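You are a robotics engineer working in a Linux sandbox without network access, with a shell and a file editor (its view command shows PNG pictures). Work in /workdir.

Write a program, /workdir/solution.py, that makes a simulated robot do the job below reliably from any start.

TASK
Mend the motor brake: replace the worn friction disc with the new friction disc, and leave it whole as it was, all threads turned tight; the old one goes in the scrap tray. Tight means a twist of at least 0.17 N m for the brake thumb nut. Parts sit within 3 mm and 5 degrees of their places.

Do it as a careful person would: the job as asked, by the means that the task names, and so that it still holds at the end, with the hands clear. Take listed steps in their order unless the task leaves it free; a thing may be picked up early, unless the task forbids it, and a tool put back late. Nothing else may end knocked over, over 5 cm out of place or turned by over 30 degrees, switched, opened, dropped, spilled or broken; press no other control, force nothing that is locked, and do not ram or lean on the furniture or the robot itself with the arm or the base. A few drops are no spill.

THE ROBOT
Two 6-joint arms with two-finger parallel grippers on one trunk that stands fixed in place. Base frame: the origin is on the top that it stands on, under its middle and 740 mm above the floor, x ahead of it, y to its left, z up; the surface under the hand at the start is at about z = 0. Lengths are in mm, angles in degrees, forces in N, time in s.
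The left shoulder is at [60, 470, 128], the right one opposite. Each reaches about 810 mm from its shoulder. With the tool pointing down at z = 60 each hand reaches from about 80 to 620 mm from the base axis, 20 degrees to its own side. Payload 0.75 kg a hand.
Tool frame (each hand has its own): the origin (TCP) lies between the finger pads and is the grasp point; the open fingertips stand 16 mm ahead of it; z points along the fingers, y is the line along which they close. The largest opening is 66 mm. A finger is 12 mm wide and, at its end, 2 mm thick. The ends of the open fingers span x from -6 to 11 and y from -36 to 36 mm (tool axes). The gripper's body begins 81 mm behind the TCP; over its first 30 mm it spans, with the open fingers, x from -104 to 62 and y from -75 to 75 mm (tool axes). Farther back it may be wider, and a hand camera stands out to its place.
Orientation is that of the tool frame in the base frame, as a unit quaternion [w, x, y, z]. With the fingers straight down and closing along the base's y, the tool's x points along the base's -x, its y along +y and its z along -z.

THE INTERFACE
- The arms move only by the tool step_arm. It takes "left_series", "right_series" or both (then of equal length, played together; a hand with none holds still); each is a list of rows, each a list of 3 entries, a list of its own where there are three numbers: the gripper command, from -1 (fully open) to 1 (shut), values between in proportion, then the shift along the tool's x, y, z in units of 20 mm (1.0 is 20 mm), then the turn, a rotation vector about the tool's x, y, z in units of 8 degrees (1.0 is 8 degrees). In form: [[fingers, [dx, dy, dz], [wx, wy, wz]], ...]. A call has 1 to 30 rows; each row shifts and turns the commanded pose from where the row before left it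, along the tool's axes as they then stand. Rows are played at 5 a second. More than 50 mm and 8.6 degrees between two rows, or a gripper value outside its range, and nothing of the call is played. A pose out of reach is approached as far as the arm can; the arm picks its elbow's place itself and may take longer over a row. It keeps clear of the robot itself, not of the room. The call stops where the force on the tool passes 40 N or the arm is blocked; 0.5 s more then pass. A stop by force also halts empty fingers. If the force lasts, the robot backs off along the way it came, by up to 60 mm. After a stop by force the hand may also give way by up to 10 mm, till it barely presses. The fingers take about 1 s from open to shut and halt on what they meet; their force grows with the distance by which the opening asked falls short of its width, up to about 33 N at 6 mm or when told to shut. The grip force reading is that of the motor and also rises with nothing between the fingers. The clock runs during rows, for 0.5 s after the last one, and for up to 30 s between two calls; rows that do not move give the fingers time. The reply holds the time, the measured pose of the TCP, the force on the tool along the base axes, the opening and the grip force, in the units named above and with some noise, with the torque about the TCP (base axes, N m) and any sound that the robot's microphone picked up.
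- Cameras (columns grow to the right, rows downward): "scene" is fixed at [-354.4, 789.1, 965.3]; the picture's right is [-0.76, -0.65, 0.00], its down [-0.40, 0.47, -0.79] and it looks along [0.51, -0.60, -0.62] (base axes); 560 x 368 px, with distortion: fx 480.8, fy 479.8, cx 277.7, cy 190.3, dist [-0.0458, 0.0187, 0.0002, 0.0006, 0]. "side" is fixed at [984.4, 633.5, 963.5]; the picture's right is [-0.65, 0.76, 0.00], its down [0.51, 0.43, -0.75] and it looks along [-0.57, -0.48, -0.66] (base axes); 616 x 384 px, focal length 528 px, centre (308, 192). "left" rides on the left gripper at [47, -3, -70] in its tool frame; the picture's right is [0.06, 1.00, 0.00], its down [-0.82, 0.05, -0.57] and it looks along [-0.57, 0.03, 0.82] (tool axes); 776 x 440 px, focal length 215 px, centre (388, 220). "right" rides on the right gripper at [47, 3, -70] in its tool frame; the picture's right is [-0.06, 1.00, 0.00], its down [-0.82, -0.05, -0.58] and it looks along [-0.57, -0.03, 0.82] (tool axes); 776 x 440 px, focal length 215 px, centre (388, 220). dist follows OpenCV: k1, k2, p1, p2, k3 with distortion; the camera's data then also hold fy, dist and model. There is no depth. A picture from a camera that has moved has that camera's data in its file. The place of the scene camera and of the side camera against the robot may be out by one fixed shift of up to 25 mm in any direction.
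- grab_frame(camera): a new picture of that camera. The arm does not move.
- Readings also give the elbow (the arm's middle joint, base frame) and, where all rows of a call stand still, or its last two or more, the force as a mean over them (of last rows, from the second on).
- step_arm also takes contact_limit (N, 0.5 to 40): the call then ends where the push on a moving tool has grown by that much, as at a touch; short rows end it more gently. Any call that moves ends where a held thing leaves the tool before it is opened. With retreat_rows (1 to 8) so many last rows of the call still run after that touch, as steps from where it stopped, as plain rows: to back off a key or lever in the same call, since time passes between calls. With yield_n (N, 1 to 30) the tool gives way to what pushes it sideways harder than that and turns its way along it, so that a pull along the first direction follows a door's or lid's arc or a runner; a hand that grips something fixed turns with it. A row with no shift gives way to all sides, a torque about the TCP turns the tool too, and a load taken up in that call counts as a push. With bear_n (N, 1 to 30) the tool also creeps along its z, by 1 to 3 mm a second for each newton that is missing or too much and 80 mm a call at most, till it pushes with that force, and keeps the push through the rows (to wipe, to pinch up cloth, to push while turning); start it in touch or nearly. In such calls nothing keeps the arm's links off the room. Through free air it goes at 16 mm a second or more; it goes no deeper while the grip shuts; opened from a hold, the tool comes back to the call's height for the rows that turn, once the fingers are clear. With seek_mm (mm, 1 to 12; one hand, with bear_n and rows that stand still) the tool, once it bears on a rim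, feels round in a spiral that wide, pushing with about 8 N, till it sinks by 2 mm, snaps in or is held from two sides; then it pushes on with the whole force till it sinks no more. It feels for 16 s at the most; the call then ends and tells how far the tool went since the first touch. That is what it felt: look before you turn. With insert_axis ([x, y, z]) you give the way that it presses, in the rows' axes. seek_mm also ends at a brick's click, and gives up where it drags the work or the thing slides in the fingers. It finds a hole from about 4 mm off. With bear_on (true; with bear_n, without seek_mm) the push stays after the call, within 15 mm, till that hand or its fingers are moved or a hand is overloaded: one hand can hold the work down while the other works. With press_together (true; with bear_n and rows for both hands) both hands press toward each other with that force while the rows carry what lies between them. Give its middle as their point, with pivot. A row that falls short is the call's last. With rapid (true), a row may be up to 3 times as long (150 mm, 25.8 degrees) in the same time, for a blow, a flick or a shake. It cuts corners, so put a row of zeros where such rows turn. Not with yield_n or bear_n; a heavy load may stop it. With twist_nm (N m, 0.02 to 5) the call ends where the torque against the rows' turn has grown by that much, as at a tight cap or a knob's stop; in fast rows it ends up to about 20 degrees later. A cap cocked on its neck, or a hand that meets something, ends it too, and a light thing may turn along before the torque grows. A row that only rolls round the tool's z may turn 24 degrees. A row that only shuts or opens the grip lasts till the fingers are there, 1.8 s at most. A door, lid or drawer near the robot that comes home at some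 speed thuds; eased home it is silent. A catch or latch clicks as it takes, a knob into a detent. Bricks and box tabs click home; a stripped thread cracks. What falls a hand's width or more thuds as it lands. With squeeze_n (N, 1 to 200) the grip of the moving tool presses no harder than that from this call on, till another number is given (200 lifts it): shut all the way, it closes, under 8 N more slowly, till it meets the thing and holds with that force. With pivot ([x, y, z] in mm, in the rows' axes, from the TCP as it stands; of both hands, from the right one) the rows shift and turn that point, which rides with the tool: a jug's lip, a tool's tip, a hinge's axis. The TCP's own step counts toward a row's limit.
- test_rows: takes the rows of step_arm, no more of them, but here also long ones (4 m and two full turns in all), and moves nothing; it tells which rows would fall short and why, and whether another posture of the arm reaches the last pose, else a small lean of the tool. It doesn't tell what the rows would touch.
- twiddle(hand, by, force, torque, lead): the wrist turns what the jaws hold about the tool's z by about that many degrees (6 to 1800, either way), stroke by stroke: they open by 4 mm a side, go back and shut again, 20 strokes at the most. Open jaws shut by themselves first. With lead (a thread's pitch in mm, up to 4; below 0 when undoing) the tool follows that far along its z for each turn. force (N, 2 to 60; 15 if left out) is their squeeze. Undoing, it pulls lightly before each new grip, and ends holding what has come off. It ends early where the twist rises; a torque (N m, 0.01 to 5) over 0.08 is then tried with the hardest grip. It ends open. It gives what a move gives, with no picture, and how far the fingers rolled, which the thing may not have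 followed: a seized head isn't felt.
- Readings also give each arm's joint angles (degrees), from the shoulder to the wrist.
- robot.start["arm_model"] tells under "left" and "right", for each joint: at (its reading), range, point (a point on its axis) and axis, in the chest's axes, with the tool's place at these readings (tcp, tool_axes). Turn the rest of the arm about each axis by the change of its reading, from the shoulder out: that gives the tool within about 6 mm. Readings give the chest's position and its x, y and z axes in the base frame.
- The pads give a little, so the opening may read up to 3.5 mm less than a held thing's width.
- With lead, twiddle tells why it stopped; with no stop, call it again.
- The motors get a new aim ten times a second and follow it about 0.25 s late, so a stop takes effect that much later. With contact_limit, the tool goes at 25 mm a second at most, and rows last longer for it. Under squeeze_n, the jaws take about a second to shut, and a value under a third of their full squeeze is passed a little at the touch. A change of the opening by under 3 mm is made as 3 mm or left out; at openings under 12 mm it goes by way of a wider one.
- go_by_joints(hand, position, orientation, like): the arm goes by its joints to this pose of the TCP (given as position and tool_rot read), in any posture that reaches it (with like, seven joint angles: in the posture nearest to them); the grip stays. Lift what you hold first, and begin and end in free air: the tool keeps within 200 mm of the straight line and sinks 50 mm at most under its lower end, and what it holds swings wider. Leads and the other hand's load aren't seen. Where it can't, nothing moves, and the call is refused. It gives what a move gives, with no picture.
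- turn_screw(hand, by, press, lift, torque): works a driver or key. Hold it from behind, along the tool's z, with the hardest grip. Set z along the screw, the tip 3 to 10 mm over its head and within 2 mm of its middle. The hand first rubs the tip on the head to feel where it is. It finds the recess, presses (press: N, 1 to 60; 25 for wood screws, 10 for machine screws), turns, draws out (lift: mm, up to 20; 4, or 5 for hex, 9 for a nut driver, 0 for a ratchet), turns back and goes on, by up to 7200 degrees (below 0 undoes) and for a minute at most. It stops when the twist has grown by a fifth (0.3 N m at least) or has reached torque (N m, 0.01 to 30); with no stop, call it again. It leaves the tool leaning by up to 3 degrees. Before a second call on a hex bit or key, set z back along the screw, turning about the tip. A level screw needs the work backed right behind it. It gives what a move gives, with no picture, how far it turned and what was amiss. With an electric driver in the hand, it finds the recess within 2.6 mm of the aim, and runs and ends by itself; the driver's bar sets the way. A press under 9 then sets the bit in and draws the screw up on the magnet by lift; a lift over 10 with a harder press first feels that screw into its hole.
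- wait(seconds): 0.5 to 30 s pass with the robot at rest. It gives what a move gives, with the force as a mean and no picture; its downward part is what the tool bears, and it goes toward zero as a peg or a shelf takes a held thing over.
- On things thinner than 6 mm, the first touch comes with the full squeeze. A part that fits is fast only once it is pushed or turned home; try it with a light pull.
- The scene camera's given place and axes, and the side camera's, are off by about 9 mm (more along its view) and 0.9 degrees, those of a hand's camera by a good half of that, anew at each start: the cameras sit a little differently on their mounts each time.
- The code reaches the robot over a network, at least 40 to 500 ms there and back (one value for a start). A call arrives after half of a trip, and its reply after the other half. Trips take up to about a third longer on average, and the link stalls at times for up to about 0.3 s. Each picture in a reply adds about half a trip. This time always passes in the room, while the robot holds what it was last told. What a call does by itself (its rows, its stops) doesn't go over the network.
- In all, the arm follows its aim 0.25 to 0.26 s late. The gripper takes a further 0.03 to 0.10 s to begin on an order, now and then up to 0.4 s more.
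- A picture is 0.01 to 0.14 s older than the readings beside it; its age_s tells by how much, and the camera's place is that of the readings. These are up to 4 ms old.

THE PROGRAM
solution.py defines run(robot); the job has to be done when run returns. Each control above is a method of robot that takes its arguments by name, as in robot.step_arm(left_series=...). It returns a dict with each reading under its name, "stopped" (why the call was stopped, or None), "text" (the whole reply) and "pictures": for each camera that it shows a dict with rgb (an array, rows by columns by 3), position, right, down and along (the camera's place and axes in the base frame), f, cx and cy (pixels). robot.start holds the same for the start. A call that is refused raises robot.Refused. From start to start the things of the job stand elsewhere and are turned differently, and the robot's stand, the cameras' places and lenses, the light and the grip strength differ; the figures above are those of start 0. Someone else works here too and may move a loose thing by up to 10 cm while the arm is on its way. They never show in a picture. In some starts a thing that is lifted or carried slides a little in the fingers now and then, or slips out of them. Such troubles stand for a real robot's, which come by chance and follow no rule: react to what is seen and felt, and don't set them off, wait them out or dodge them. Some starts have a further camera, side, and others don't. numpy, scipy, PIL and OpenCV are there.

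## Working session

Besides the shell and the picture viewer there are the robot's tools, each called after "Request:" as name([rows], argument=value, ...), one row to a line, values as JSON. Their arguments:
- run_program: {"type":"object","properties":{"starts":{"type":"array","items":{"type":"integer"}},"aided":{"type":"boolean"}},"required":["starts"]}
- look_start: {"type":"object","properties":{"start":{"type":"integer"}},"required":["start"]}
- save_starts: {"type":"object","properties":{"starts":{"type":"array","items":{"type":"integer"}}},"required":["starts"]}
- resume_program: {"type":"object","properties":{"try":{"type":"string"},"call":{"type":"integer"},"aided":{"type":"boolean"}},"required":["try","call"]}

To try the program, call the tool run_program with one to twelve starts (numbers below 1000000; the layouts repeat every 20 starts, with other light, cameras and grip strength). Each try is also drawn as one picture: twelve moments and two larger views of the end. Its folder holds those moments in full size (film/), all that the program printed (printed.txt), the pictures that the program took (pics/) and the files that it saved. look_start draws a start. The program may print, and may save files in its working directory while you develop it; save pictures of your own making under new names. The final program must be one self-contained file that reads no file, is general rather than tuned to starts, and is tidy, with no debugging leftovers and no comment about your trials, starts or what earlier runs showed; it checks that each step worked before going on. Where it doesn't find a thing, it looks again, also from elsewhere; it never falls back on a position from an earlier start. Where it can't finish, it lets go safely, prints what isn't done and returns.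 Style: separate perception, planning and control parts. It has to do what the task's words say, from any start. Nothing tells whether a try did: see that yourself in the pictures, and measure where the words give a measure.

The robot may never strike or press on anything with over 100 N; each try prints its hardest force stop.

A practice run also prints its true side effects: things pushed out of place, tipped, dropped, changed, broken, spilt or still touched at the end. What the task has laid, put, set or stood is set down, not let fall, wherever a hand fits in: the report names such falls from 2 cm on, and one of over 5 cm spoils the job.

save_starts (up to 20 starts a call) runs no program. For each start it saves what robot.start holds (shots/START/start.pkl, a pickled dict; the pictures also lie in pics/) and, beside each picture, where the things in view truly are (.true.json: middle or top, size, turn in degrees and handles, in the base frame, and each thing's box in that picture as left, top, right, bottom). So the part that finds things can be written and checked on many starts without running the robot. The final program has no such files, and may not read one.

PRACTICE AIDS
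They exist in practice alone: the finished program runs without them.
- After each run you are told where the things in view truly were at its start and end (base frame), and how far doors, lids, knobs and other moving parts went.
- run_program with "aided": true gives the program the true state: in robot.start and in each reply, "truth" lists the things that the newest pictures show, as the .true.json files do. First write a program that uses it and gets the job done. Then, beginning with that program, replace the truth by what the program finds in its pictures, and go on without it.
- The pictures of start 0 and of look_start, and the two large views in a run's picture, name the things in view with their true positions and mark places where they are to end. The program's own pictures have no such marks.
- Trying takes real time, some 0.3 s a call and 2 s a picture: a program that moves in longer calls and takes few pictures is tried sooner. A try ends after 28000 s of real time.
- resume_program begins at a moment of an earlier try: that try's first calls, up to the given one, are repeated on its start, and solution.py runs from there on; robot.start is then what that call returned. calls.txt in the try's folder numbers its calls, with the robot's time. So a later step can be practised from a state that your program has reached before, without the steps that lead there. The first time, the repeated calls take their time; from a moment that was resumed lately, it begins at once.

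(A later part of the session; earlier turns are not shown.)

```bash
cd /workdir && cat src/d_plan.py src/e_ctl.py
```

```text
# ---------------------------------------------------------------------------
# Planning
# ---------------------------------------------------------------------------

DOWN = np.diag([-1., 1., -1.])
WRIST = np.array([0, 0, -200.])   # in the tool frame
ARM_REACH = 580.                  # farthest useful wrist from the shoulder
TILTS = (0, 7, 14, 20, 26, 32)
ROCKING = (-32, 46)               # the tilts between which the hand's body stays clear of the table
VIEWS = ((225, 320, 300), (125, 260, 290), (250, 170, 300), (310, 330, 300))   # of the left hand; the first is its rest


def hand_pose(position, heading, tilt=0.):
    """Fingers down, camera behind them as seen along `heading`, wrist leaning back by `tilt`."""
    return upright(*position, heading) @ twist(np.array([0, 0, 0, 0, -tilt, 0.])) @ frame((0, 0, 0), DOWN)


def view_pose(arm, number=0):
    return hand_pose(np.multiply(VIEWS[number], (1, arm.side, 1)), 0)


def heading_of(tool):
    return yaw_of(tool @ upright(yaw=90)) - 90


def outward(arm, pose):
    """The heading from an arm's shoulder to a place."""
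    return bearing(pose[:2, 3] - arm.chain.shoulder[:2])


def handy(arm, headings):
    """Whether the wrist gets to these headings from its usual ones by the shorter way."""
    return abs(headings + 45 * arm.side) < 130


def overlook(scene, arm, short):
    """A pose well above the brake and short of it, from which the camera shows it whole."""
    shoulder, heading = arm.chain.shoulder[:2], outward(arm, scene.brake)
    reach = min(norm(scene.brake[:2, 3] - shoulder), 510) - short
    return hand_pose(apply(upright(*shoulder, 0, heading), np.array([reach, 0, 225])), heading)


def nearest_turn(wanted, base, period):
    """The angle nearest to `wanted` among `base` and its repeats; `wanted` itself with no period."""
    return wanted + wrap(base - wanted, period) if period else wanted


def heading_at(scene, arm, part, pose):
    """Over a seat the fingers close across the line of the studs; elsewhere the hand points outward."""
    return nearest_turn(outward(arm, pose), yaw_of(scene.brake) + 90, 180 * scene.over_seat(part, pose))


def grasp_of(part, heading=90., tilt=0.):
    """The tool's pose in the frame of a part that it grips."""
    return hand_pose((0, 0, part.pinch), heading, tilt) @ frame(-PINCH * (part.solids is not NUT, 1, 1))


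def turned(scene, arm, part, grasp, pose):
    """A part's pose at a place, turned as suits the hand and, over its seat, the brake."""
    yaw = heading_at(scene, arm, part, pose) - heading_of(grasp)
    return upright(*pose[:3, 3], nearest_turn(yaw, yaw_of(pose), part.period * scene.over_seat(part, pose)))


def stretch(arm, grasp, poses):
    """Distance from the shoulder to the wrist while a part is carried over each of these poses."""
    wrists = poses[:, :3, :3] @ apply(grasp, WRIST) + poses[:, :3, 3] * (1, 1, 0) + (0, 0, SHAFT_TOP + 16)
    return norm(wrists - arm.chain.shoulder, axis=1)


def hindrance(heights, part, grasp, poses):
    """How many points of the open hand would meet something, for each of these poses of a part."""
    finger = FINGER_POINTS + (0, (part.opening - OPEN) / 2, 0)
    points = apply(grasp, np.vstack([BODY_POINTS, finger, finger * (1, -1, 1)]))
    points = points @ poses[:, :3, :3].transpose(0, 2, 1) + poses[:, None, :3, 3]
    return (heights[cell_of(points)] > np.maximum(points[..., 2], 0)).sum(1)


def grips(scene, arms, part, pose, targets=(), tilts=TILTS):
    """Each arm that can take a part from a pose to the targets, with its best grasp; the easiest first."""
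    seated, heights, options = scene.over_seat(part, pose), scene.heights(part), {}
    period = 180 if part.tipped % 180 else part.period
    for arm in arms:
        easiest = heading_at(scene, arm, part, pose)
        for turn, tilt in grid((0,) if seated else span(90, 15), tilts):
            heading = nearest_turn(easiest + turn, yaw_of(pose) + 90, period)
            grasp = grasp_of(part, heading - yaw_of(pose), tilt)
            poses = np.array([pose, *(turned(scene, arm, part, grasp, target) for target in targets)])
            need = stretch(arm, grasp, poses).max()
            if need < ARM_REACH and handy(arm, heading) and abs(heading - easiest) < 140:
                cost = tilt + need / 100 + abs(heading - easiest) / 10
                cost += 0 if seated else 12 * hindrance(heights, part, grasp, poses[:1])[0]
                if arm not in options or cost < options[arm][0]:
                    options[arm] = cost, grasp
    if not options:
        raise Trouble(f"no arm reaches the {part.name}")
    return [(arm, options[arm][1]) for arm in sorted(options, key=lambda arm: options[arm][0])]


def turner(scene, arms, nut):
    """The arm and the grasp for turning a nut on its stud."""
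    return grips(scene, arms, nut, scene.pose_of(nut), tilts=(0,))[0]


def parking(scene, arm, part, grasps, turns=span(90, 30), taken=()):
    """A pose for a part on bare table, with room for the hand in these grasps, or None.

    The hand's heading there is one of `turns` away from the outward one.
    """
    bare = np.pad(cv2.medianBlur(scene.table[arm.hand].astype(np.uint8), 3), 1)
    room = CELL * cv2.distanceTransform(bare, cv2.DIST_L2, 5)[1:-1, 1:-1].ravel() - max(part.radius + 4, 30)
    others = [*taken, *((other.pose, other.radius) for other in scene.lying(part))]
    for pose, radius in [(scene.brake, 125), (np.eye(4), 135), *others]:
        room = np.minimum(room, norm(CELLS - pose[:2, 3], axis=1) - radius - max(part.radius + 15, 40))
    room = np.minimum(room, norm(CELLS - arm.chain.shoulder[:2], axis=1) - 195)
    options = grid(np.flatnonzero(room > 4)[::3], turns).astype(int)
    if not len(options):
        return None
    places, room, turns = CELLS[options[:, 0]], room[options[:, 0]], options[:, 1]
    headings = bearing((places - arm.chain.shoulder[:2]).T) + turns
    poses = np.tile(np.eye(4), (len(places), 1, 1))
    poses[:, :2, 3] = places
    poses[:, :3, :3] = Rotation.from_rotvec(np.outer(headings - heading_of(grasps[0]), (0, 0, 1)), degrees=True).as_matrix()
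    costs = norm(places - scene.brake[:2, 3], axis=1) / 10 + places[:, 0] / 20 + abs(turns) / 5 - 2 * np.minimum(room, 18)
    free, heights = handy(arm, headings), scene.heights(part, margin=16)
    for grasp in grasps:
        free &= (stretch(arm, grasp, poses) < ARM_REACH - 10) & (hindrance(heights, part, grasp, poses) == 0)
    return poses[free][costs[free].argmin()] if free.any() else None


def parking_beside_nuts(scene, arms, arm, part, grasp):
    """A parking pose that leaves room for the nuts that this arm has still to take off, or None."""
    taken = []
    for nut in scene.nuts:
        if nut.place == "brake" and nut is not part and turner(scene, arms, nut)[0] is arm:
            spot = parking(scene, arm, nut, [grasp_of(nut)], taken=taken)
            if spot is None:
                return None
            taken.append((spot, nut.radius))
    return parking(scene, arm, part, [grasp], taken=taken)


# ---------------------------------------------------------------------------
# Control
# ---------------------------------------------------------------------------

STILL = np.zeros(6)


class Arm:
    """One arm with its gripper and camera.

    A soft joint sags under load and stops short of its aim by a friction
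    angle.  Every move leads each joint by both, and by what is still missing.
    """

    STIFFNESS = np.array([5., 2.4, 4.5, .6, 1.5, .2])   # N m for each degree
    SHOULDER_PLAY = .45   # smaller turns are left to the other joints, since the shoulder sticks most

    def __init__(self, robot, hand, alignment):
        self.robot, self.hand, self.alignment = robot, hand, alignment
        self.side = 1 if hand == "left" else -1
        self.chain = Chain(robot.start, hand)
        self.held = self.hold = None   # the part in the fingers, and its pose in the tool frame
        self.take(robot.start)
        self.command, self.aim, self.missing = self.reading, self.joints, np.zeros(6)
        self.fingers, self.travelled = -1., 0.
        self.mount = self.given_mount = inv(self.reading) @ camera_pose(robot.start["pictures"][hand])
        self.gains = np.ones(3)

    def take(self, reply):
        def read(key):
            return np.array(reply[f"{self.hand}_{key}"], float)

        self.reading = frame(read("position"), Rotation.from_quat(np.roll(read("tool_rot"), -1)).as_matrix())
        self.force, self.torque, self.width = read("ft_force"), read("ft_torque"), float(read("width"))
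        self.stopped, self.text = reply["stopped"], reply["text"]
        joints = read("joint angles")[Chain.MOVING]
        pose, jacobian = self.chain.forward(joints)
        self.joints = joints + np.linalg.solve(jacobian.T @ jacobian + 3 * np.eye(6), jacobian.T @ gap(pose, self.reading))

    def order(self, control, **arguments):
        try:
            self.take(getattr(self.robot, control)(**arguments))
        except self.robot.Refused as refusal:
            raise Trouble(f"the {self.hand} arm refused a move: {refusal}") from None

    @property
    def tool(self):
        return self.chain.pose(self.joints + self.alignment.offsets(self.hand))

    @property
    def camera(self):
        return self.tool @ self.mount

    def calibrate(self, shot):
        """Take the camera's place from a picture of the open fingers, and its colour cast from the table."""
        mount, quality = find_mount(Picture(shot), self.given_mount)
        note('mount',self.hand,quality)#DEV
        if quality > .75:
            self.mount, self.gains = mount, self.develop(shot, mount, np.ones(3)).white_balance()
        return quality > .75

    def shoot(self):
        shot = self.robot.grab_frame(camera=self.hand)["pictures"][self.hand]
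        pose, jacobian = self.chain.forward(self.joints)
        error = gap(pose, camera_pose(shot) @ inv(self.given_mount)) * (1, 1, 1, 0, 0, 0)
        self.joints = self.joints + np.linalg.solve(jacobian.T @ jacobian + 3 * np.eye(6), jacobian.T @ error)
        return shot

    def develop(self, shot, mount, gains):
        picture = Picture(shot, gains)
        picture.blank_fingers(mount, self.width)
        return picture

    def picture(self, shot=None):
        return self.develop(shot or self.shoot(), self.mount, self.gains)

    def leads(self, joints, push=0.):
        """Leads of the joints that bear the load and push down with a force, and their friction angles."""
        levers = np.degrees(self.chain.forward(joints)[1][2]) / 1000
        load = (self.held.weight if self.held else 0) - push
        sag = np.array([0, .35 + 3.5 * levers[1], -.42, 0, 0, 0]) + load * levers / self.STIFFNESS
        return sag + self.missing, np.array([.13, .25 - 1.7 * levers[1], .4, .18, .2, .15])

    def sync(self):
        """Give the robot an absolute aim in free air, so that its commanded pose is known."""
        self.missing = np.zeros(6)
        aim = self.joints + self.leads(self.joints)[0]
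        pose = self.chain.pose(aim)
        self.order("go_by_joints", hand=self.hand, position=pose[:3, 3].tolist(), like=np.insert(self.joints, 2, 0).tolist(),
                   orientation=np.roll(Rotation.from_matrix(pose[:3, :3]).as_quat(), 1).tolist())
        self.command, self.aim = pose, aim

    def play(self, steps, **options):
        """Play rows of (fingers, step in the tool frame)."""
        for first in range(0, len(steps), 30):
            batch = steps[first:first + 30]
            rows = [[fingers, (step[:3] / 20).tolist(), (step[3:] / 8).tolist()] for fingers, step in batch]
            self.order("step_arm", **{self.hand + "_series": rows}, **options)
            for self.fingers, step in batch:
                self.command = self.command @ twist(step)
            if self.stopped:
                self.command = self.chain.pose(self.joints + self.leads(self.joints)[0])
                break
        self.aim = self.chain.inverse(self.command, self.joints)
        if self.held and self.width < self.held.width - 9:
            part, self.held = self.held, None
            part.place, part.pose = "lost", levelled(self.tool @ self.hold)
            raise Trouble(f"the {part.name} has left the fingers")

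    def follow(self, aims):
        steps, last = [], self.command
        for pose in map(self.chain.pose, aims):
            step = untwist(inv(last) @ pose)
            count = int(max(norm(step[:3]) / 48, norm(step[3:]) / 8.4)) + 1
            stations = [between(last, pose, share) for share in np.arange(count + 1) / count]
            steps += [(self.fingers, untwist(inv(a) @ b).round(6)) for a, b in zip(stations, stations[1:])]
            last = pose
        self.play(steps)

    def route(self, goals, step):
        """Joint angles along straight lines through the goals, each with the ways in which the joints last moved."""
        offsets = self.alignment.offsets(self.hand)
        start, joints, anchor, way, route = self.tool, self.joints, self.joints, np.zeros(6), []
        for goal in goals:
            error = gap(start, goal)
            count = int(max(norm(error[:3]) / step, norm(error[3:]) / 6)) + 1
            for share in np.arange(1, count + 1) / count:
                pose = between(start, goal, share)
                exact = self.chain.inverse(pose, joints + offsets) - offsets
                turn = exact[1] - joints[1]
                if abs(turn) < self.SHOULDER_PLAY and turn * way[1] <= 0:
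                    exact = self.chain.inverse(pose, joints + offsets, shoulder=False) - offsets
                joints = exact
                if norm(gap(self.chain.pose(joints + offsets), pose)) > 3 or joints[2] < 12:
                    raise Trouble(f"the {self.hand} arm cannot reach {goal[:3, 3].round()}")
                moves = abs(joints - anchor) > .04
                way, anchor = np.where(moves, np.sign(joints - anchor), way), np.where(moves, joints, anchor)
                route.append((joints, way))
            start = goal
        return route

    def go(self, *goals, step=25., free=True):
        """Move the tool in straight lines; `free` says that it will touch nothing."""
        route = self.route(goals, step)
        error = gap(self.tool, goals[-1])
        self.travelled += norm(error[:3]) + 3 * norm(error[3:])
        self.missing = self.missing * np.exp(-norm(error[:3]) / 40)
        aims = []
        for joints, way in route:
            lead, friction = self.leads(joints)
            aims.append(joints + lead + way * friction)
        self.follow(aims + aims[-1:] * 2 + ([joints + lead] if free else []))
        if free and self.stopped:
            raise Trouble(f"the {self.hand} arm was stopped: {self.stopped}")
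        if free:
            self.missing = np.clip(self.missing + .7 * (joints - self.joints) * abs(way), -1.2, 1.2)

    def settle(self, goal, slack=.6, step=8.):
        """Go to a pose and correct what is left over."""
        for _ in range(5):
            self.go(goal, step=step)
            error = gap(self.tool, goal)
            note('settle',error)#DEV
            if norm(error[:2]) < slack and abs(error[2]) < 1 + slack and abs(error[3:]).max() < 1:
                break

    def press(self, force, sway=0., turn=0.):
        """Push straight down (or pull up), sinking by a few mm for each N in free air.

        With `sway` and `turn` the tool circles and twists meanwhile.
        """
        lead, friction = self.leads(self.joints, force)
        aim = self.joints + lead + np.sign(force) * friction * (0, 1, 0, 0, 0, 0)
        aims = list(np.linspace(self.aim, aim, 2 + int(abs(aim - self.aim)[1] / .5))[1:])
        rates = inv(self.chain.forward(self.joints)[1])
        for phase in np.arange(1, 17) * np.pi / 4 if sway else ():
            circling = np.array([sway * np.cos(phase), sway * np.sin(phase), 0, 0, 0, turn * np.sin(phase / 2)])
            aims.append(aim + rates @ circling)
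        self.follow(aims + [aim] * 3)

    def ease(self):
        """Stop pushing, and stay."""
        aim = self.joints + self.leads(self.joints)[0]
        self.follow(np.linspace(self.aim, aim, 2 + int(abs(aim - self.aim)[1]))[1:])

    def open(self, opening):
        self.held = None
        self.play([(1 - 2 * opening / OPEN, STILL)] * 2)

    def shut(self, squeeze=200):
        self.play([(1., STILL)] * 2, squeeze_n=squeeze)

    def roll(self, angle, fingers, rate=23., **options):
        """Set the fingers, then turn the tool about its own axis."""
        count = int(abs(angle) / rate) + 1
        turn = np.array([0, 0, 0, 0, 0, angle / count])
        self.play([(fingers, STILL)] + [(fingers, turn)] * count + [(fingers, STILL)] * 2, **options)
```

```bash
cd /workdir && cat src/f_job.py
```

```text
# ---------------------------------------------------------------------------
# The job
# ---------------------------------------------------------------------------

STROKE = 104.      # of the wrist on a thumb nut; a longer one would bring a finger to the shaft
THREAD = 5.5       # length of thread that holds a nut, at 1 mm a turn
TIGHT, TWIST_AIM = .17, .25   # the twist asked for on a nut, and the one aimed at
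TRIES = 8          # for each step


class Job:
    def __init__(self, robot):
        self.scene = Scene()
        self.arms = [Arm(robot, hand, self.scene.alignment) for hand in ("left", "right")]
        self.start_shots = robot.start["pictures"]
        self.surveyed, self.retries = False, 0

    # Getting about and looking

    def safe_height(self, arm):
        """The height of the TCP at which the hand and its load pass over the brake."""
        return self.scene.clear + (arm.tool[2, 3] - (arm.tool @ arm.hold)[2, 3] if arm.held else 16)

    def travel(self, arm, goal, height=0.):
        """Pass over everything to a place above a tool pose, and sink to `height` over it."""
        tool, lowest = arm.tool, self.safe_height(arm)
        ways = [raised(goal, height)]
        if norm(gap(tool, goal)[:2]) > 12 or norm(gap(tool, goal)[3:]) > 20:
            ways = [raised(pose, lowest - pose[2, 3]) for pose in (tool, ways[0]) if pose[2, 3] < lowest - 3] + ways
        arm.go(*ways, step=22 if arm.held else 32)

    def rest(self, arm):
        if norm(gap(arm.tool, view_pose(arm))) > 40:
            self.travel(arm, view_pose(arm))

    def make_way(self, arm):
        for other in self.arms:
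            if other is not arm:
                self.rest(other)

    def look_about(self, arms, finds):
        """Take pictures from one viewpoint after another till `finds(arm, picture)` gives something."""
        for number in np.roll(range(len(VIEWS)), -max(0, self.retries - 1)):
            for arm in arms:
                self.make_way(arm)
                if norm(gap(arm.tool, view_pose(arm, number))) > 30:
                    self.travel(arm, view_pose(arm, number))
                picture = arm.picture()
                if self.surveyed:
                    self.scene.see_table(arm, picture)
                found = finds(arm, picture)
                if found is not None and found is not False:
                    return found
        return None

    def look(self, arm):
        """Measure the hand against the brake, and the held part against the hand."""
        for retry in (False, True):
            if retry:
                arm.go(raised(arm.tool, 10), step=6, free=False)
            picture = arm.picture()
            if arm.held:
                self.scene.see_held(arm, picture)
            if self.scene.see_brake(arm, picture):
                return picture
        raise Trouble("the brake was not recognised")

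    def survey(self):
        for arm in self.arms:
            arm.sync()
            calibrated = arm.calibrate(self.start_shots[arm.hand])
            self.rest(arm)
            if not calibrated and not self.look_about([arm], lambda arm, _: arm.calibrate(arm.shoot())):
                raise Trouble(f"the {arm.hand} camera does not show its fingers clearly")
        if not self.look_about(self.arms, self.scene.find_brake):
            raise Trouble("the brake was not found")
        for arm in self.arms:
            self.make_way(arm)
            for distance in (60, 110, 20):
                self.travel(arm, overlook(self.scene, arm, distance))
                picture = arm.picture()
                if self.scene.find_brake(arm, picture):
                    self.scene.see_table(arm, picture)
                    break
            else:
                raise Trouble(f"the {arm.hand} camera does not show the brake")
        self.surveyed = True
        self.locate_tray()
        self.locate(self.scene.new)

    def locate(self, part):
        """Find a part whose place is not known."""
        scene, seat = self.scene, self.scene.brake @ part.seat
        if part.pose is not None and norm(gap(part.pose, seat)[:2]) < 70:
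            arm, grasp = grips(scene, self.arms, part, seat)[0]
            self.make_way(arm)
            self.travel(arm, seat @ grasp, scene.clear + 6 - seat[2, 3] - part.pinch)
            lift = scene.see_on_brake(arm, self.look(arm), part, np.arange(0, SHAFT_TOP + 2 - seat[2, 3], 4))
            if lift is not None:
                part.place, part.lift, part.tipped = "brake", lift * (lift > 2), 0
                return
        arms = sorted(self.arms, key=lambda arm: 0 if part.pose is None else -arm.side * part.pose[1, 3])
        if not self.look_about(arms, lambda arm, picture: scene.find_part(arm, picture, part)):
            raise Trouble(f"the {part.name} was not found")

    def locate_tray(self):
        if not self.look_about(self.arms[::-1], self.scene.find_tray):
            raise Trouble("the scrap tray was not found")

    # Gripping and letting go

    def grip(self, arm, part):
        pose = self.scene.pose_of(part)
        arm.shut()
        note('grip',part.name,arm.width)#DEV
        if not -3.5 < arm.width - part.width < 1.5:
            arm.open(part.opening)
            raise Trouble(f"the fingers missed the {part.name}")
        arm.held, arm.hold, part.place = part, inv(arm.tool) @ pose, "hand"
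        arm.hold[1, 3] = 0

    def release(self, arm, place, height):
        """Let go, and lift the fingers by `height`."""
        part = arm.held
        arm.ease()
        part.place, part.pose = place, levelled(arm.tool @ arm.hold)
        arm.open(part.width + 6 if place == "tray" else part.opening)
        arm.go(raised(arm.tool, height), step=10, free=False)
        arm.open(OPEN)

    def reach_onto_brake(self, arm, part, grasp):
        """Bring the open fingers to just over a part on the brake."""
        scene = self.scene
        self.make_way(arm)
        for height in (scene.clear + 4 - scene.pose_of(part)[2, 3] - part.pinch, part.height - part.pinch + 16):
            self.travel(arm, scene.pose_of(part) @ grasp, height)
            self.look(arm)
        arm.open(part.opening)

    def draw_off(self, arm):
        """Slide the held part up and off the brake."""
        scene, part = self.scene, arm.held
        for force in (7, 12, 17, 22, 27, 31) if part is scene.fan else ():
            arm.press(-force)
            note('pull',force,self.lift(arm),arm.force)#DEV
            if self.lift(arm) > 5:
                break
        top = (STUD_TOP + 18 if part in scene.nuts else scene.clear) - part.seat[2, 3]
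        for _ in range(3):
            arm.go(self.seat_goal(arm, top), step=6, free=False)
            note('lifted',self.lift(arm)-top,arm.force)#DEV
            if self.lift(arm) > top - 10:
                self.look(arm)
                return
            arm.press(-6, sway=2, turn=3)
        self.release(arm, "brake", 20)
        raise Trouble(f"the {part.name} does not come off")

    def lift(self, arm):
        """Height of the held part over its seat."""
        return (arm.tool @ arm.hold)[2, 3] - arm.held.seat[2, 3]

    def take_off(self, arm, part, grasp):
        self.reach_onto_brake(arm, part, grasp)
        if part in self.scene.nuts:
            self.unscrew(arm, part, grasp)
        else:
            arm.settle(self.scene.pose_of(part) @ grasp)
            self.grip(arm, part)
        self.draw_off(arm)

    def pick_up(self, arm, part, grasp):
        scene, tipped = self.scene, part.tipped
        self.make_way(arm)
        for height, reach in ((75 + 15 * (self.retries % 3), 30), (part.height - part.pinch + 16, 8)):
            self.travel(arm, part.pose @ grasp, height)
            if not scene.see_part(arm, arm.picture(), part, reach):
                part.place = "lost"
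                raise Trouble(f"the {part.name} is not where it was")
            if part.tipped != tipped:
                raise Trouble(f"the {part.name} lies another way up than it seemed")
        arm.open(part.opening)
        arm.settle(part.pose @ grasp, slack=1.)
        self.grip(arm, part)
        arm.go(raised(arm.tool, 25), step=8)

    def lower(self, arm, goal):
        """Sink toward a tool pose till the held part is borne; return how far over it that is."""
        arm.go(raised(goal, 4), step=7, free=False)
        stalls = 0
        while stalls < 2 and arm.tool[2, 3] > goal[2, 3] - 15:
            height = arm.tool[2, 3] - goal[2, 3]
            arm.go(raised(goal, height - 5), step=2.6, free=False)
            note('put',gap(goal,arm.tool),arm.force)#DEV
            if arm.tool[2, 3] - goal[2, 3] > height - 1.5:
                stalls += 1 + (height < 2.5 and arm.force[2] > 8)
        return arm.tool[2, 3] - goal[2, 3]

    def touch_down(self, arm, spot):
        """Bring the held part to rest on a spot."""
        goal = spot @ inv(arm.hold)
        self.travel(arm, goal, 25)
        if self.lower(arm, goal) > 9:
            raise Trouble(f"something lies where the {arm.held.name} was to go")

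    def leave(self, arm, spot, place):
        """Let go of a part that rests on a spot, and see that it stays."""
        part = arm.held
        self.release(arm, place, part.height + 22)
        part.pose[2, 3] = spot[2, 3]
        if not self.scene.see_part(arm, arm.picture(), part, 10):
            part.place = "lost"
            raise Trouble(f"the {part.name} does not lie where it was put")

    def turn_up(self, nut):
        """Set a fallen nut upright by quarter turns on the table, gripping it anew for each."""
        scene = self.scene
        for arm, grasp in grips(scene, self.arms, nut, nut.pose):
            heading = heading_of(grasp)
            tilts = ROCKING[::-1] if nut.tipped * wrap(heading) > 0 else ROCKING
            grasps = [grasp_of(nut, heading, tilt) for tilt in tilts]
            spot = self.look_about([arm], lambda arm, _: parking(scene, arm, nut, grasps, (-120, -90, -60, 60, 90, 120)))
            if spot is not None:
                break
        else:
            raise Trouble(f"there is no room to turn the {nut.name} over")
        self.pick_up(arm, nut, grasp)
        self.touch_down(arm, spot)
        place, tilt = levelled(arm.tool @ arm.hold), 180 - lean_of(grasp)
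        for rise in (0, 3)[-abs(nut.tipped) // 90:]:
            arm.ease()
            nut.place, nut.pose = "lost", place
            arm.open(nut.width + 8)
            arm.go(*(raised(place, rise + 5) @ grasp_of(nut, heading, t) for t in np.linspace(tilt, tilts[0], 5)))
            arm.settle(raised(place, rise) @ grasps[0], slack=1.)
            self.grip(arm, nut)
            arm.go(*(raised(place, 18) @ grasp_of(nut, heading, t) for t in np.linspace(*tilts, 5)), step=8)
            self.lower(arm, raised(place, 3) @ grasps[1])
            tilt = tilts[1]
        self.release(arm, "lost", 50)
        nut.pose, nut.tipped = spot, 0
        self.travel(arm, spot @ grasp_of(nut, heading), 50)
        if scene.see_part(arm, arm.picture(), nut, 25):
            nut.place = "table"
        if nut.place == "lost" or nut.tipped:
            raise Trouble(f"the {nut.name} did not come to stand upright")

    # Thumb nuts

    def stroke(self, arm, nut, way, squeeze):
        """Turn a nut once, open the fingers and turn back; return the twist at the end of the turn."""
        arm.roll(way * STROKE, 1., squeeze_n=squeeze)
        twist_read, width = way * arm.torque[2], arm.width
        note('stroke',twist_read,width,gap(self.scene.pose_of(nut),arm.tool@frame((0,0,12+nut.pinch)))[:3],arm.force)#DEV
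        arm.roll(-way * STROKE, 1 - 2 * (nut.width + 10) / OPEN)
        if abs(width - nut.width + 1) > 2.5:
            raise Trouble(f"the fingers missed the {nut.name}")
        nut.lift = float(np.clip(nut.lift - way * STROKE / 360, 0, THREAD))
        return twist_read

    def wind_up(self, arm, nut, grasp, way):
        """Set the open fingers round a nut, turned back by half a stroke."""
        arm.settle(self.scene.pose_of(nut) @ grasp @ upright(yaw=-way * STROKE / 2))

    def unscrew(self, arm, nut, grasp):
        """Undo a nut till it follows a light pull, and keep hold of it."""
        for rounds in (int((THREAD - nut.lift) / (4 * STROKE / 360)) + 1, 1, 1, 2):
            for _ in range(rounds):
                self.wind_up(arm, nut, grasp, -1)
                for _ in range(4):
                    self.stroke(arm, nut, -1, 200)
            arm.settle(self.scene.pose_of(nut) @ grasp)
            self.grip(arm, nut)
            before = self.lift(arm)
            arm.press(-6)
            note('free?',self.lift(arm)-before)#DEV
            if self.lift(arm) > before + 2.5:
                return
            arm.ease()
            arm.open(nut.opening)
            nut.place = "brake"
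        raise Trouble(f"the {nut.name} does not come free")

    def twist_up(self, arm, nut, grasp, friction):
        """Turn a nut in small steps with the hardest grip; return the twist that it bore."""
        arm.settle(self.scene.pose_of(nut) @ grasp @ upright(yaw=-20), slack=.5)
        arm.shut()
        twists = [0.]
        while len(twists) < 8 and np.mean(twists[-2:]) < TWIST_AIM and twists[-1] < TWIST_AIM + .07:
            arm.roll(6, 1.)
            twists.append(arm.torque[2] - friction)
        note('twists',np.array(twists),friction,arm.width)#DEV
        arm.ease()
        arm.open(nut.width + 10)
        return max(np.convolve(twists, [.5, .5]).max(), max(twists) - .07)

    def tighten(self, nut):
        arm, grasp = turner(self.scene, self.arms, nut)
        self.reach_onto_brake(arm, nut, grasp)
        running, borne = [], 0.
        for _ in range(10):
            if borne < .1:
                self.wind_up(arm, nut, grasp, 1)
                running += [self.stroke(arm, nut, 1, 10) for _ in range(4)]
            if nut.lift == 0:
                last, borne = borne, self.twist_up(arm, nut, grasp, np.clip(np.median(running), .04, .1))
                if borne >= TWIST_AIM or min(last, borne) >= TIGHT + .02:
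                    break
        arm.go(raised(arm.tool, 22), step=10, free=False)
        arm.open(OPEN)
        note('tight',borne)#DEV
        self.check_seat(arm, nut, 0)
        if borne < TIGHT:
            nut.lift = 0 if borne > .1 else THREAD
            raise Trouble(f"the {nut.name} does not get tight")

    # Putting a part on the brake

    def seat_goal(self, arm, lift):
        """The tool's pose that has the held part at a height over its seat."""
        grasp = inv(arm.hold)
        return turned(self.scene, arm, arm.held, grasp, raised(self.scene.brake @ arm.held.seat, lift)) @ grasp

    def work_down(self, arm, lift, force=4):
        """Press the held part down to `lift`, wiggling it where it catches."""
        sway = 0.
        for _ in range(7):
            before = self.lift(arm)
            if before < lift:
                return True
            arm.press(force, sway, 1.5 * sway)
            note('press',sway,lift,gap(self.seat_goal(arm,0),arm.tool),arm.force)#DEV
            sway = 0. if self.lift(arm) < before - 1.5 else sway + 1.2
            if sway > 3:
                break
        return self.lift(arm) < lift

    def lead_past(self, arm, edge):
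        """Bring the held part down past an edge that lies `edge` over its seat."""
        for _ in range(4):
            arm.go(self.seat_goal(arm, edge + 9), step=6, free=False)
            self.look(arm)
            for _ in range(4):
                arm.go(self.seat_goal(arm, edge + 3), step=4, free=self.lift(arm) > edge + 1)
                error = gap(arm.tool, self.seat_goal(arm, edge + 3))
                note('align',edge,error,arm.force)#DEV
                if norm(error[:2]) < .5 and error[2] > -3 or self.lift(arm) < edge - 2:
                    break
            if self.work_down(arm, edge - 3):
                return
        raise Trouble(f"the {arm.held.name} does not go on")

    def put_on(self, arm):
        scene, part = self.scene, arm.held
        self.travel(arm, self.seat_goal(arm, 0), scene.clear - part.seat[2, 3])
        self.look(arm)
        for edge in part.edges:
            self.lead_past(arm, edge - part.seat[2, 3])
        lift = THREAD if part in scene.nuts else 0.
        if self.lift(arm) > lift + 7:
            arm.go(self.seat_goal(arm, lift + 3), step=4, free=False)
        if not self.work_down(arm, lift + 3, 5):
            raise Trouble(f"the {part.name} does not reach its seat")
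        arm.press(6)
        note('seated',gap(self.seat_goal(arm,0),arm.tool),arm.force)#DEV
        if part is scene.fan:
            self.snap_home(arm)
        part.lift = lift
        self.release(arm, "brake", part.height - part.pinch + 18)
        self.check_seat(arm, part, lift)

    def check_seat(self, arm, part, lift):
        """See that a part sits on the brake at this height over its seat."""
        for _ in range(2):
            seen = self.scene.see_on_brake(arm, self.look(arm), part, (lift, lift + 4, lift + 8))
            note('check',part.name,seen)#DEV
            if seen is not None and abs(seen - lift) < (3.5 if part in self.scene.nuts else 2):
                return
            arm.go(raised(arm.tool, 15), step=8)
        if seen is None:
            part.place, part.pose = "lost", self.scene.pose_of(part)
        else:
            part.lift = max(seen, 0)
        raise Trouble(f"the {part.name} does not sit right")

    def snap_home(self, arm):
        """Press the fan on ever harder till it snaps; with no such sound, try it with a light pull."""
        for force in (10, 14, 18, 22, 25, 28, 31):
            arm.press(force)
            note('snap',force,gap(self.seat_goal(arm,0),arm.tool),arm.force)#DEV
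            if "snap" in arm.text:
                return
            if arm.stopped:
                break
        arm.ease()
        before = self.lift(arm)
        arm.press(-4)
        note('fast?',self.lift(arm)-before)#DEV
        if self.lift(arm) > before + 2:
            raise Trouble("the fan does not snap on")

    # The steps

    def holder(self, part):
        return next(arm for arm in self.arms if arm.held is part)

    def options(self, part, targets=()):
        """The arms and grasps for taking a part from where it is, once it is found and the right way up."""
        if part.place == "lost":
            self.locate(part)
        if part.tipped:
            self.turn_up(part)
        if part.place == "brake" and part in self.scene.nuts:
            return [turner(self.scene, self.arms, part)]
        return grips(self.scene, self.arms, part, self.scene.pose_of(part), targets)

    def take(self, arm, part, grasp):
        (self.take_off if part.place == "brake" else self.pick_up)(arm, part, grasp)

    def fetch(self, part, target):
        """Have a part in a hand that can bring it to `target`."""
        if part.place != "hand":
            arm, grasp = self.options(part, [target])[0]
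            self.take(arm, part, grasp)
        return self.holder(part)

    def set_aside(self, part):
        scene, held = self.scene, part.place == "hand"
        for arm, grasp in [(self.holder(part), inv(self.holder(part).hold))] if held else self.options(part):
            spot = self.look_about([arm], lambda arm, _: parking_beside_nuts(scene, self.arms, arm, part, grasp))
            if spot is not None:
                break
        else:
            raise Trouble(f"there is no room to lay down the {part.name}")
        if not held:
            self.take(arm, part, grasp)
        self.touch_down(arm, spot)
        self.leave(arm, spot, "table")

    def scrap(self, part):
        scene = self.scene
        if self.retries:
            self.locate_tray()
        if part.place == "lost":
            self.locate(part)
        if scene.in_tray(part):
            part.place = "tray"
            return
        arm = self.fetch(part, scene.tray)
        for _ in range(3):
            spot = turned(scene, arm, part, inv(arm.hold), scene.tray)
            self.travel(arm, spot @ inv(arm.hold), 130)
            picture = arm.picture()
            scene.see_held(arm, picture)
            if not scene.find_tray(arm, picture):
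                raise Trouble("the scrap tray is not where it was")
            if norm(gap(spot, scene.tray)[:2]) < 20:
                break
        spot = turned(scene, arm, part, inv(arm.hold), scene.tray)
        self.touch_down(arm, spot)
        self.leave(arm, spot, "tray")

    def refit(self, part):
        scene = self.scene
        if not (part in scene.nuts and part.place == "brake" and part.lift < 3):
            self.put_on(self.fetch(part, scene.brake @ part.seat))
        if part in scene.nuts:
            self.tighten(part)

    def steps(self):
        """What there is to do, in order: its words, the routine and the part."""
        scene = self.scene
        covers = [scene.fan, *scene.nuts, scene.magnet, scene.armature]
        return [*((f"take off the {part.name}", self.set_aside, part) for part in covers),
                ("put the worn disc in the scrap tray", self.scrap, scene.worn),
                *((f"fit the {part.name}", self.refit, part) for part in [scene.new, *covers[::-1]])]

    def recover(self):
        """After a trouble, lift the hands into free air."""
        for arm in self.arms:
            if arm.held:
                arm.shut()
            else:
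                arm.open(min(OPEN, arm.width + 14))
            if self.safe_height(arm) > arm.tool[2, 3] + 3:
                arm.go(raised(arm.tool, self.safe_height(arm) - arm.tool[2, 3]), step=8, free=False)
            if not arm.held:
                arm.open(OPEN)
            arm.sync()

    def attempt(self, routine, *arguments):
        """Try a routine again and again till it works; return whether it did."""
        for self.retries in range(TRIES):
            try:
                if self.retries:
                    self.recover()
                routine(*arguments)
                mark(routine.__name__+' '+(arguments[0].name if arguments else ''))#DEV
                return True
            except Trouble as trouble:
                print(f"Trouble: {trouble}.")
                note('TROUBLE',trouble);mark('trouble')#DEV
        return False

    def stand_clear(self):
        """Lay down whatever is held, and draw the hands back."""
        for arm in self.arms:
            if arm.held:
                self.set_aside(arm.held)
        for arm in self.arms:
            self.rest(arm)

    def mend(self):
        steps = self.steps()
        if self.attempt(self.survey):
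            while steps and self.attempt(*steps[0][1:]):
                steps.pop(0)
        if steps:
            print("Not done: " + "; ".join(step[0] for step in steps) + ".")
            self.attempt(self.recover)
        if not self.attempt(self.stand_clear):
            print("Not done: draw the hands clear.")


def run(robot):
    Job(robot).mend()
```

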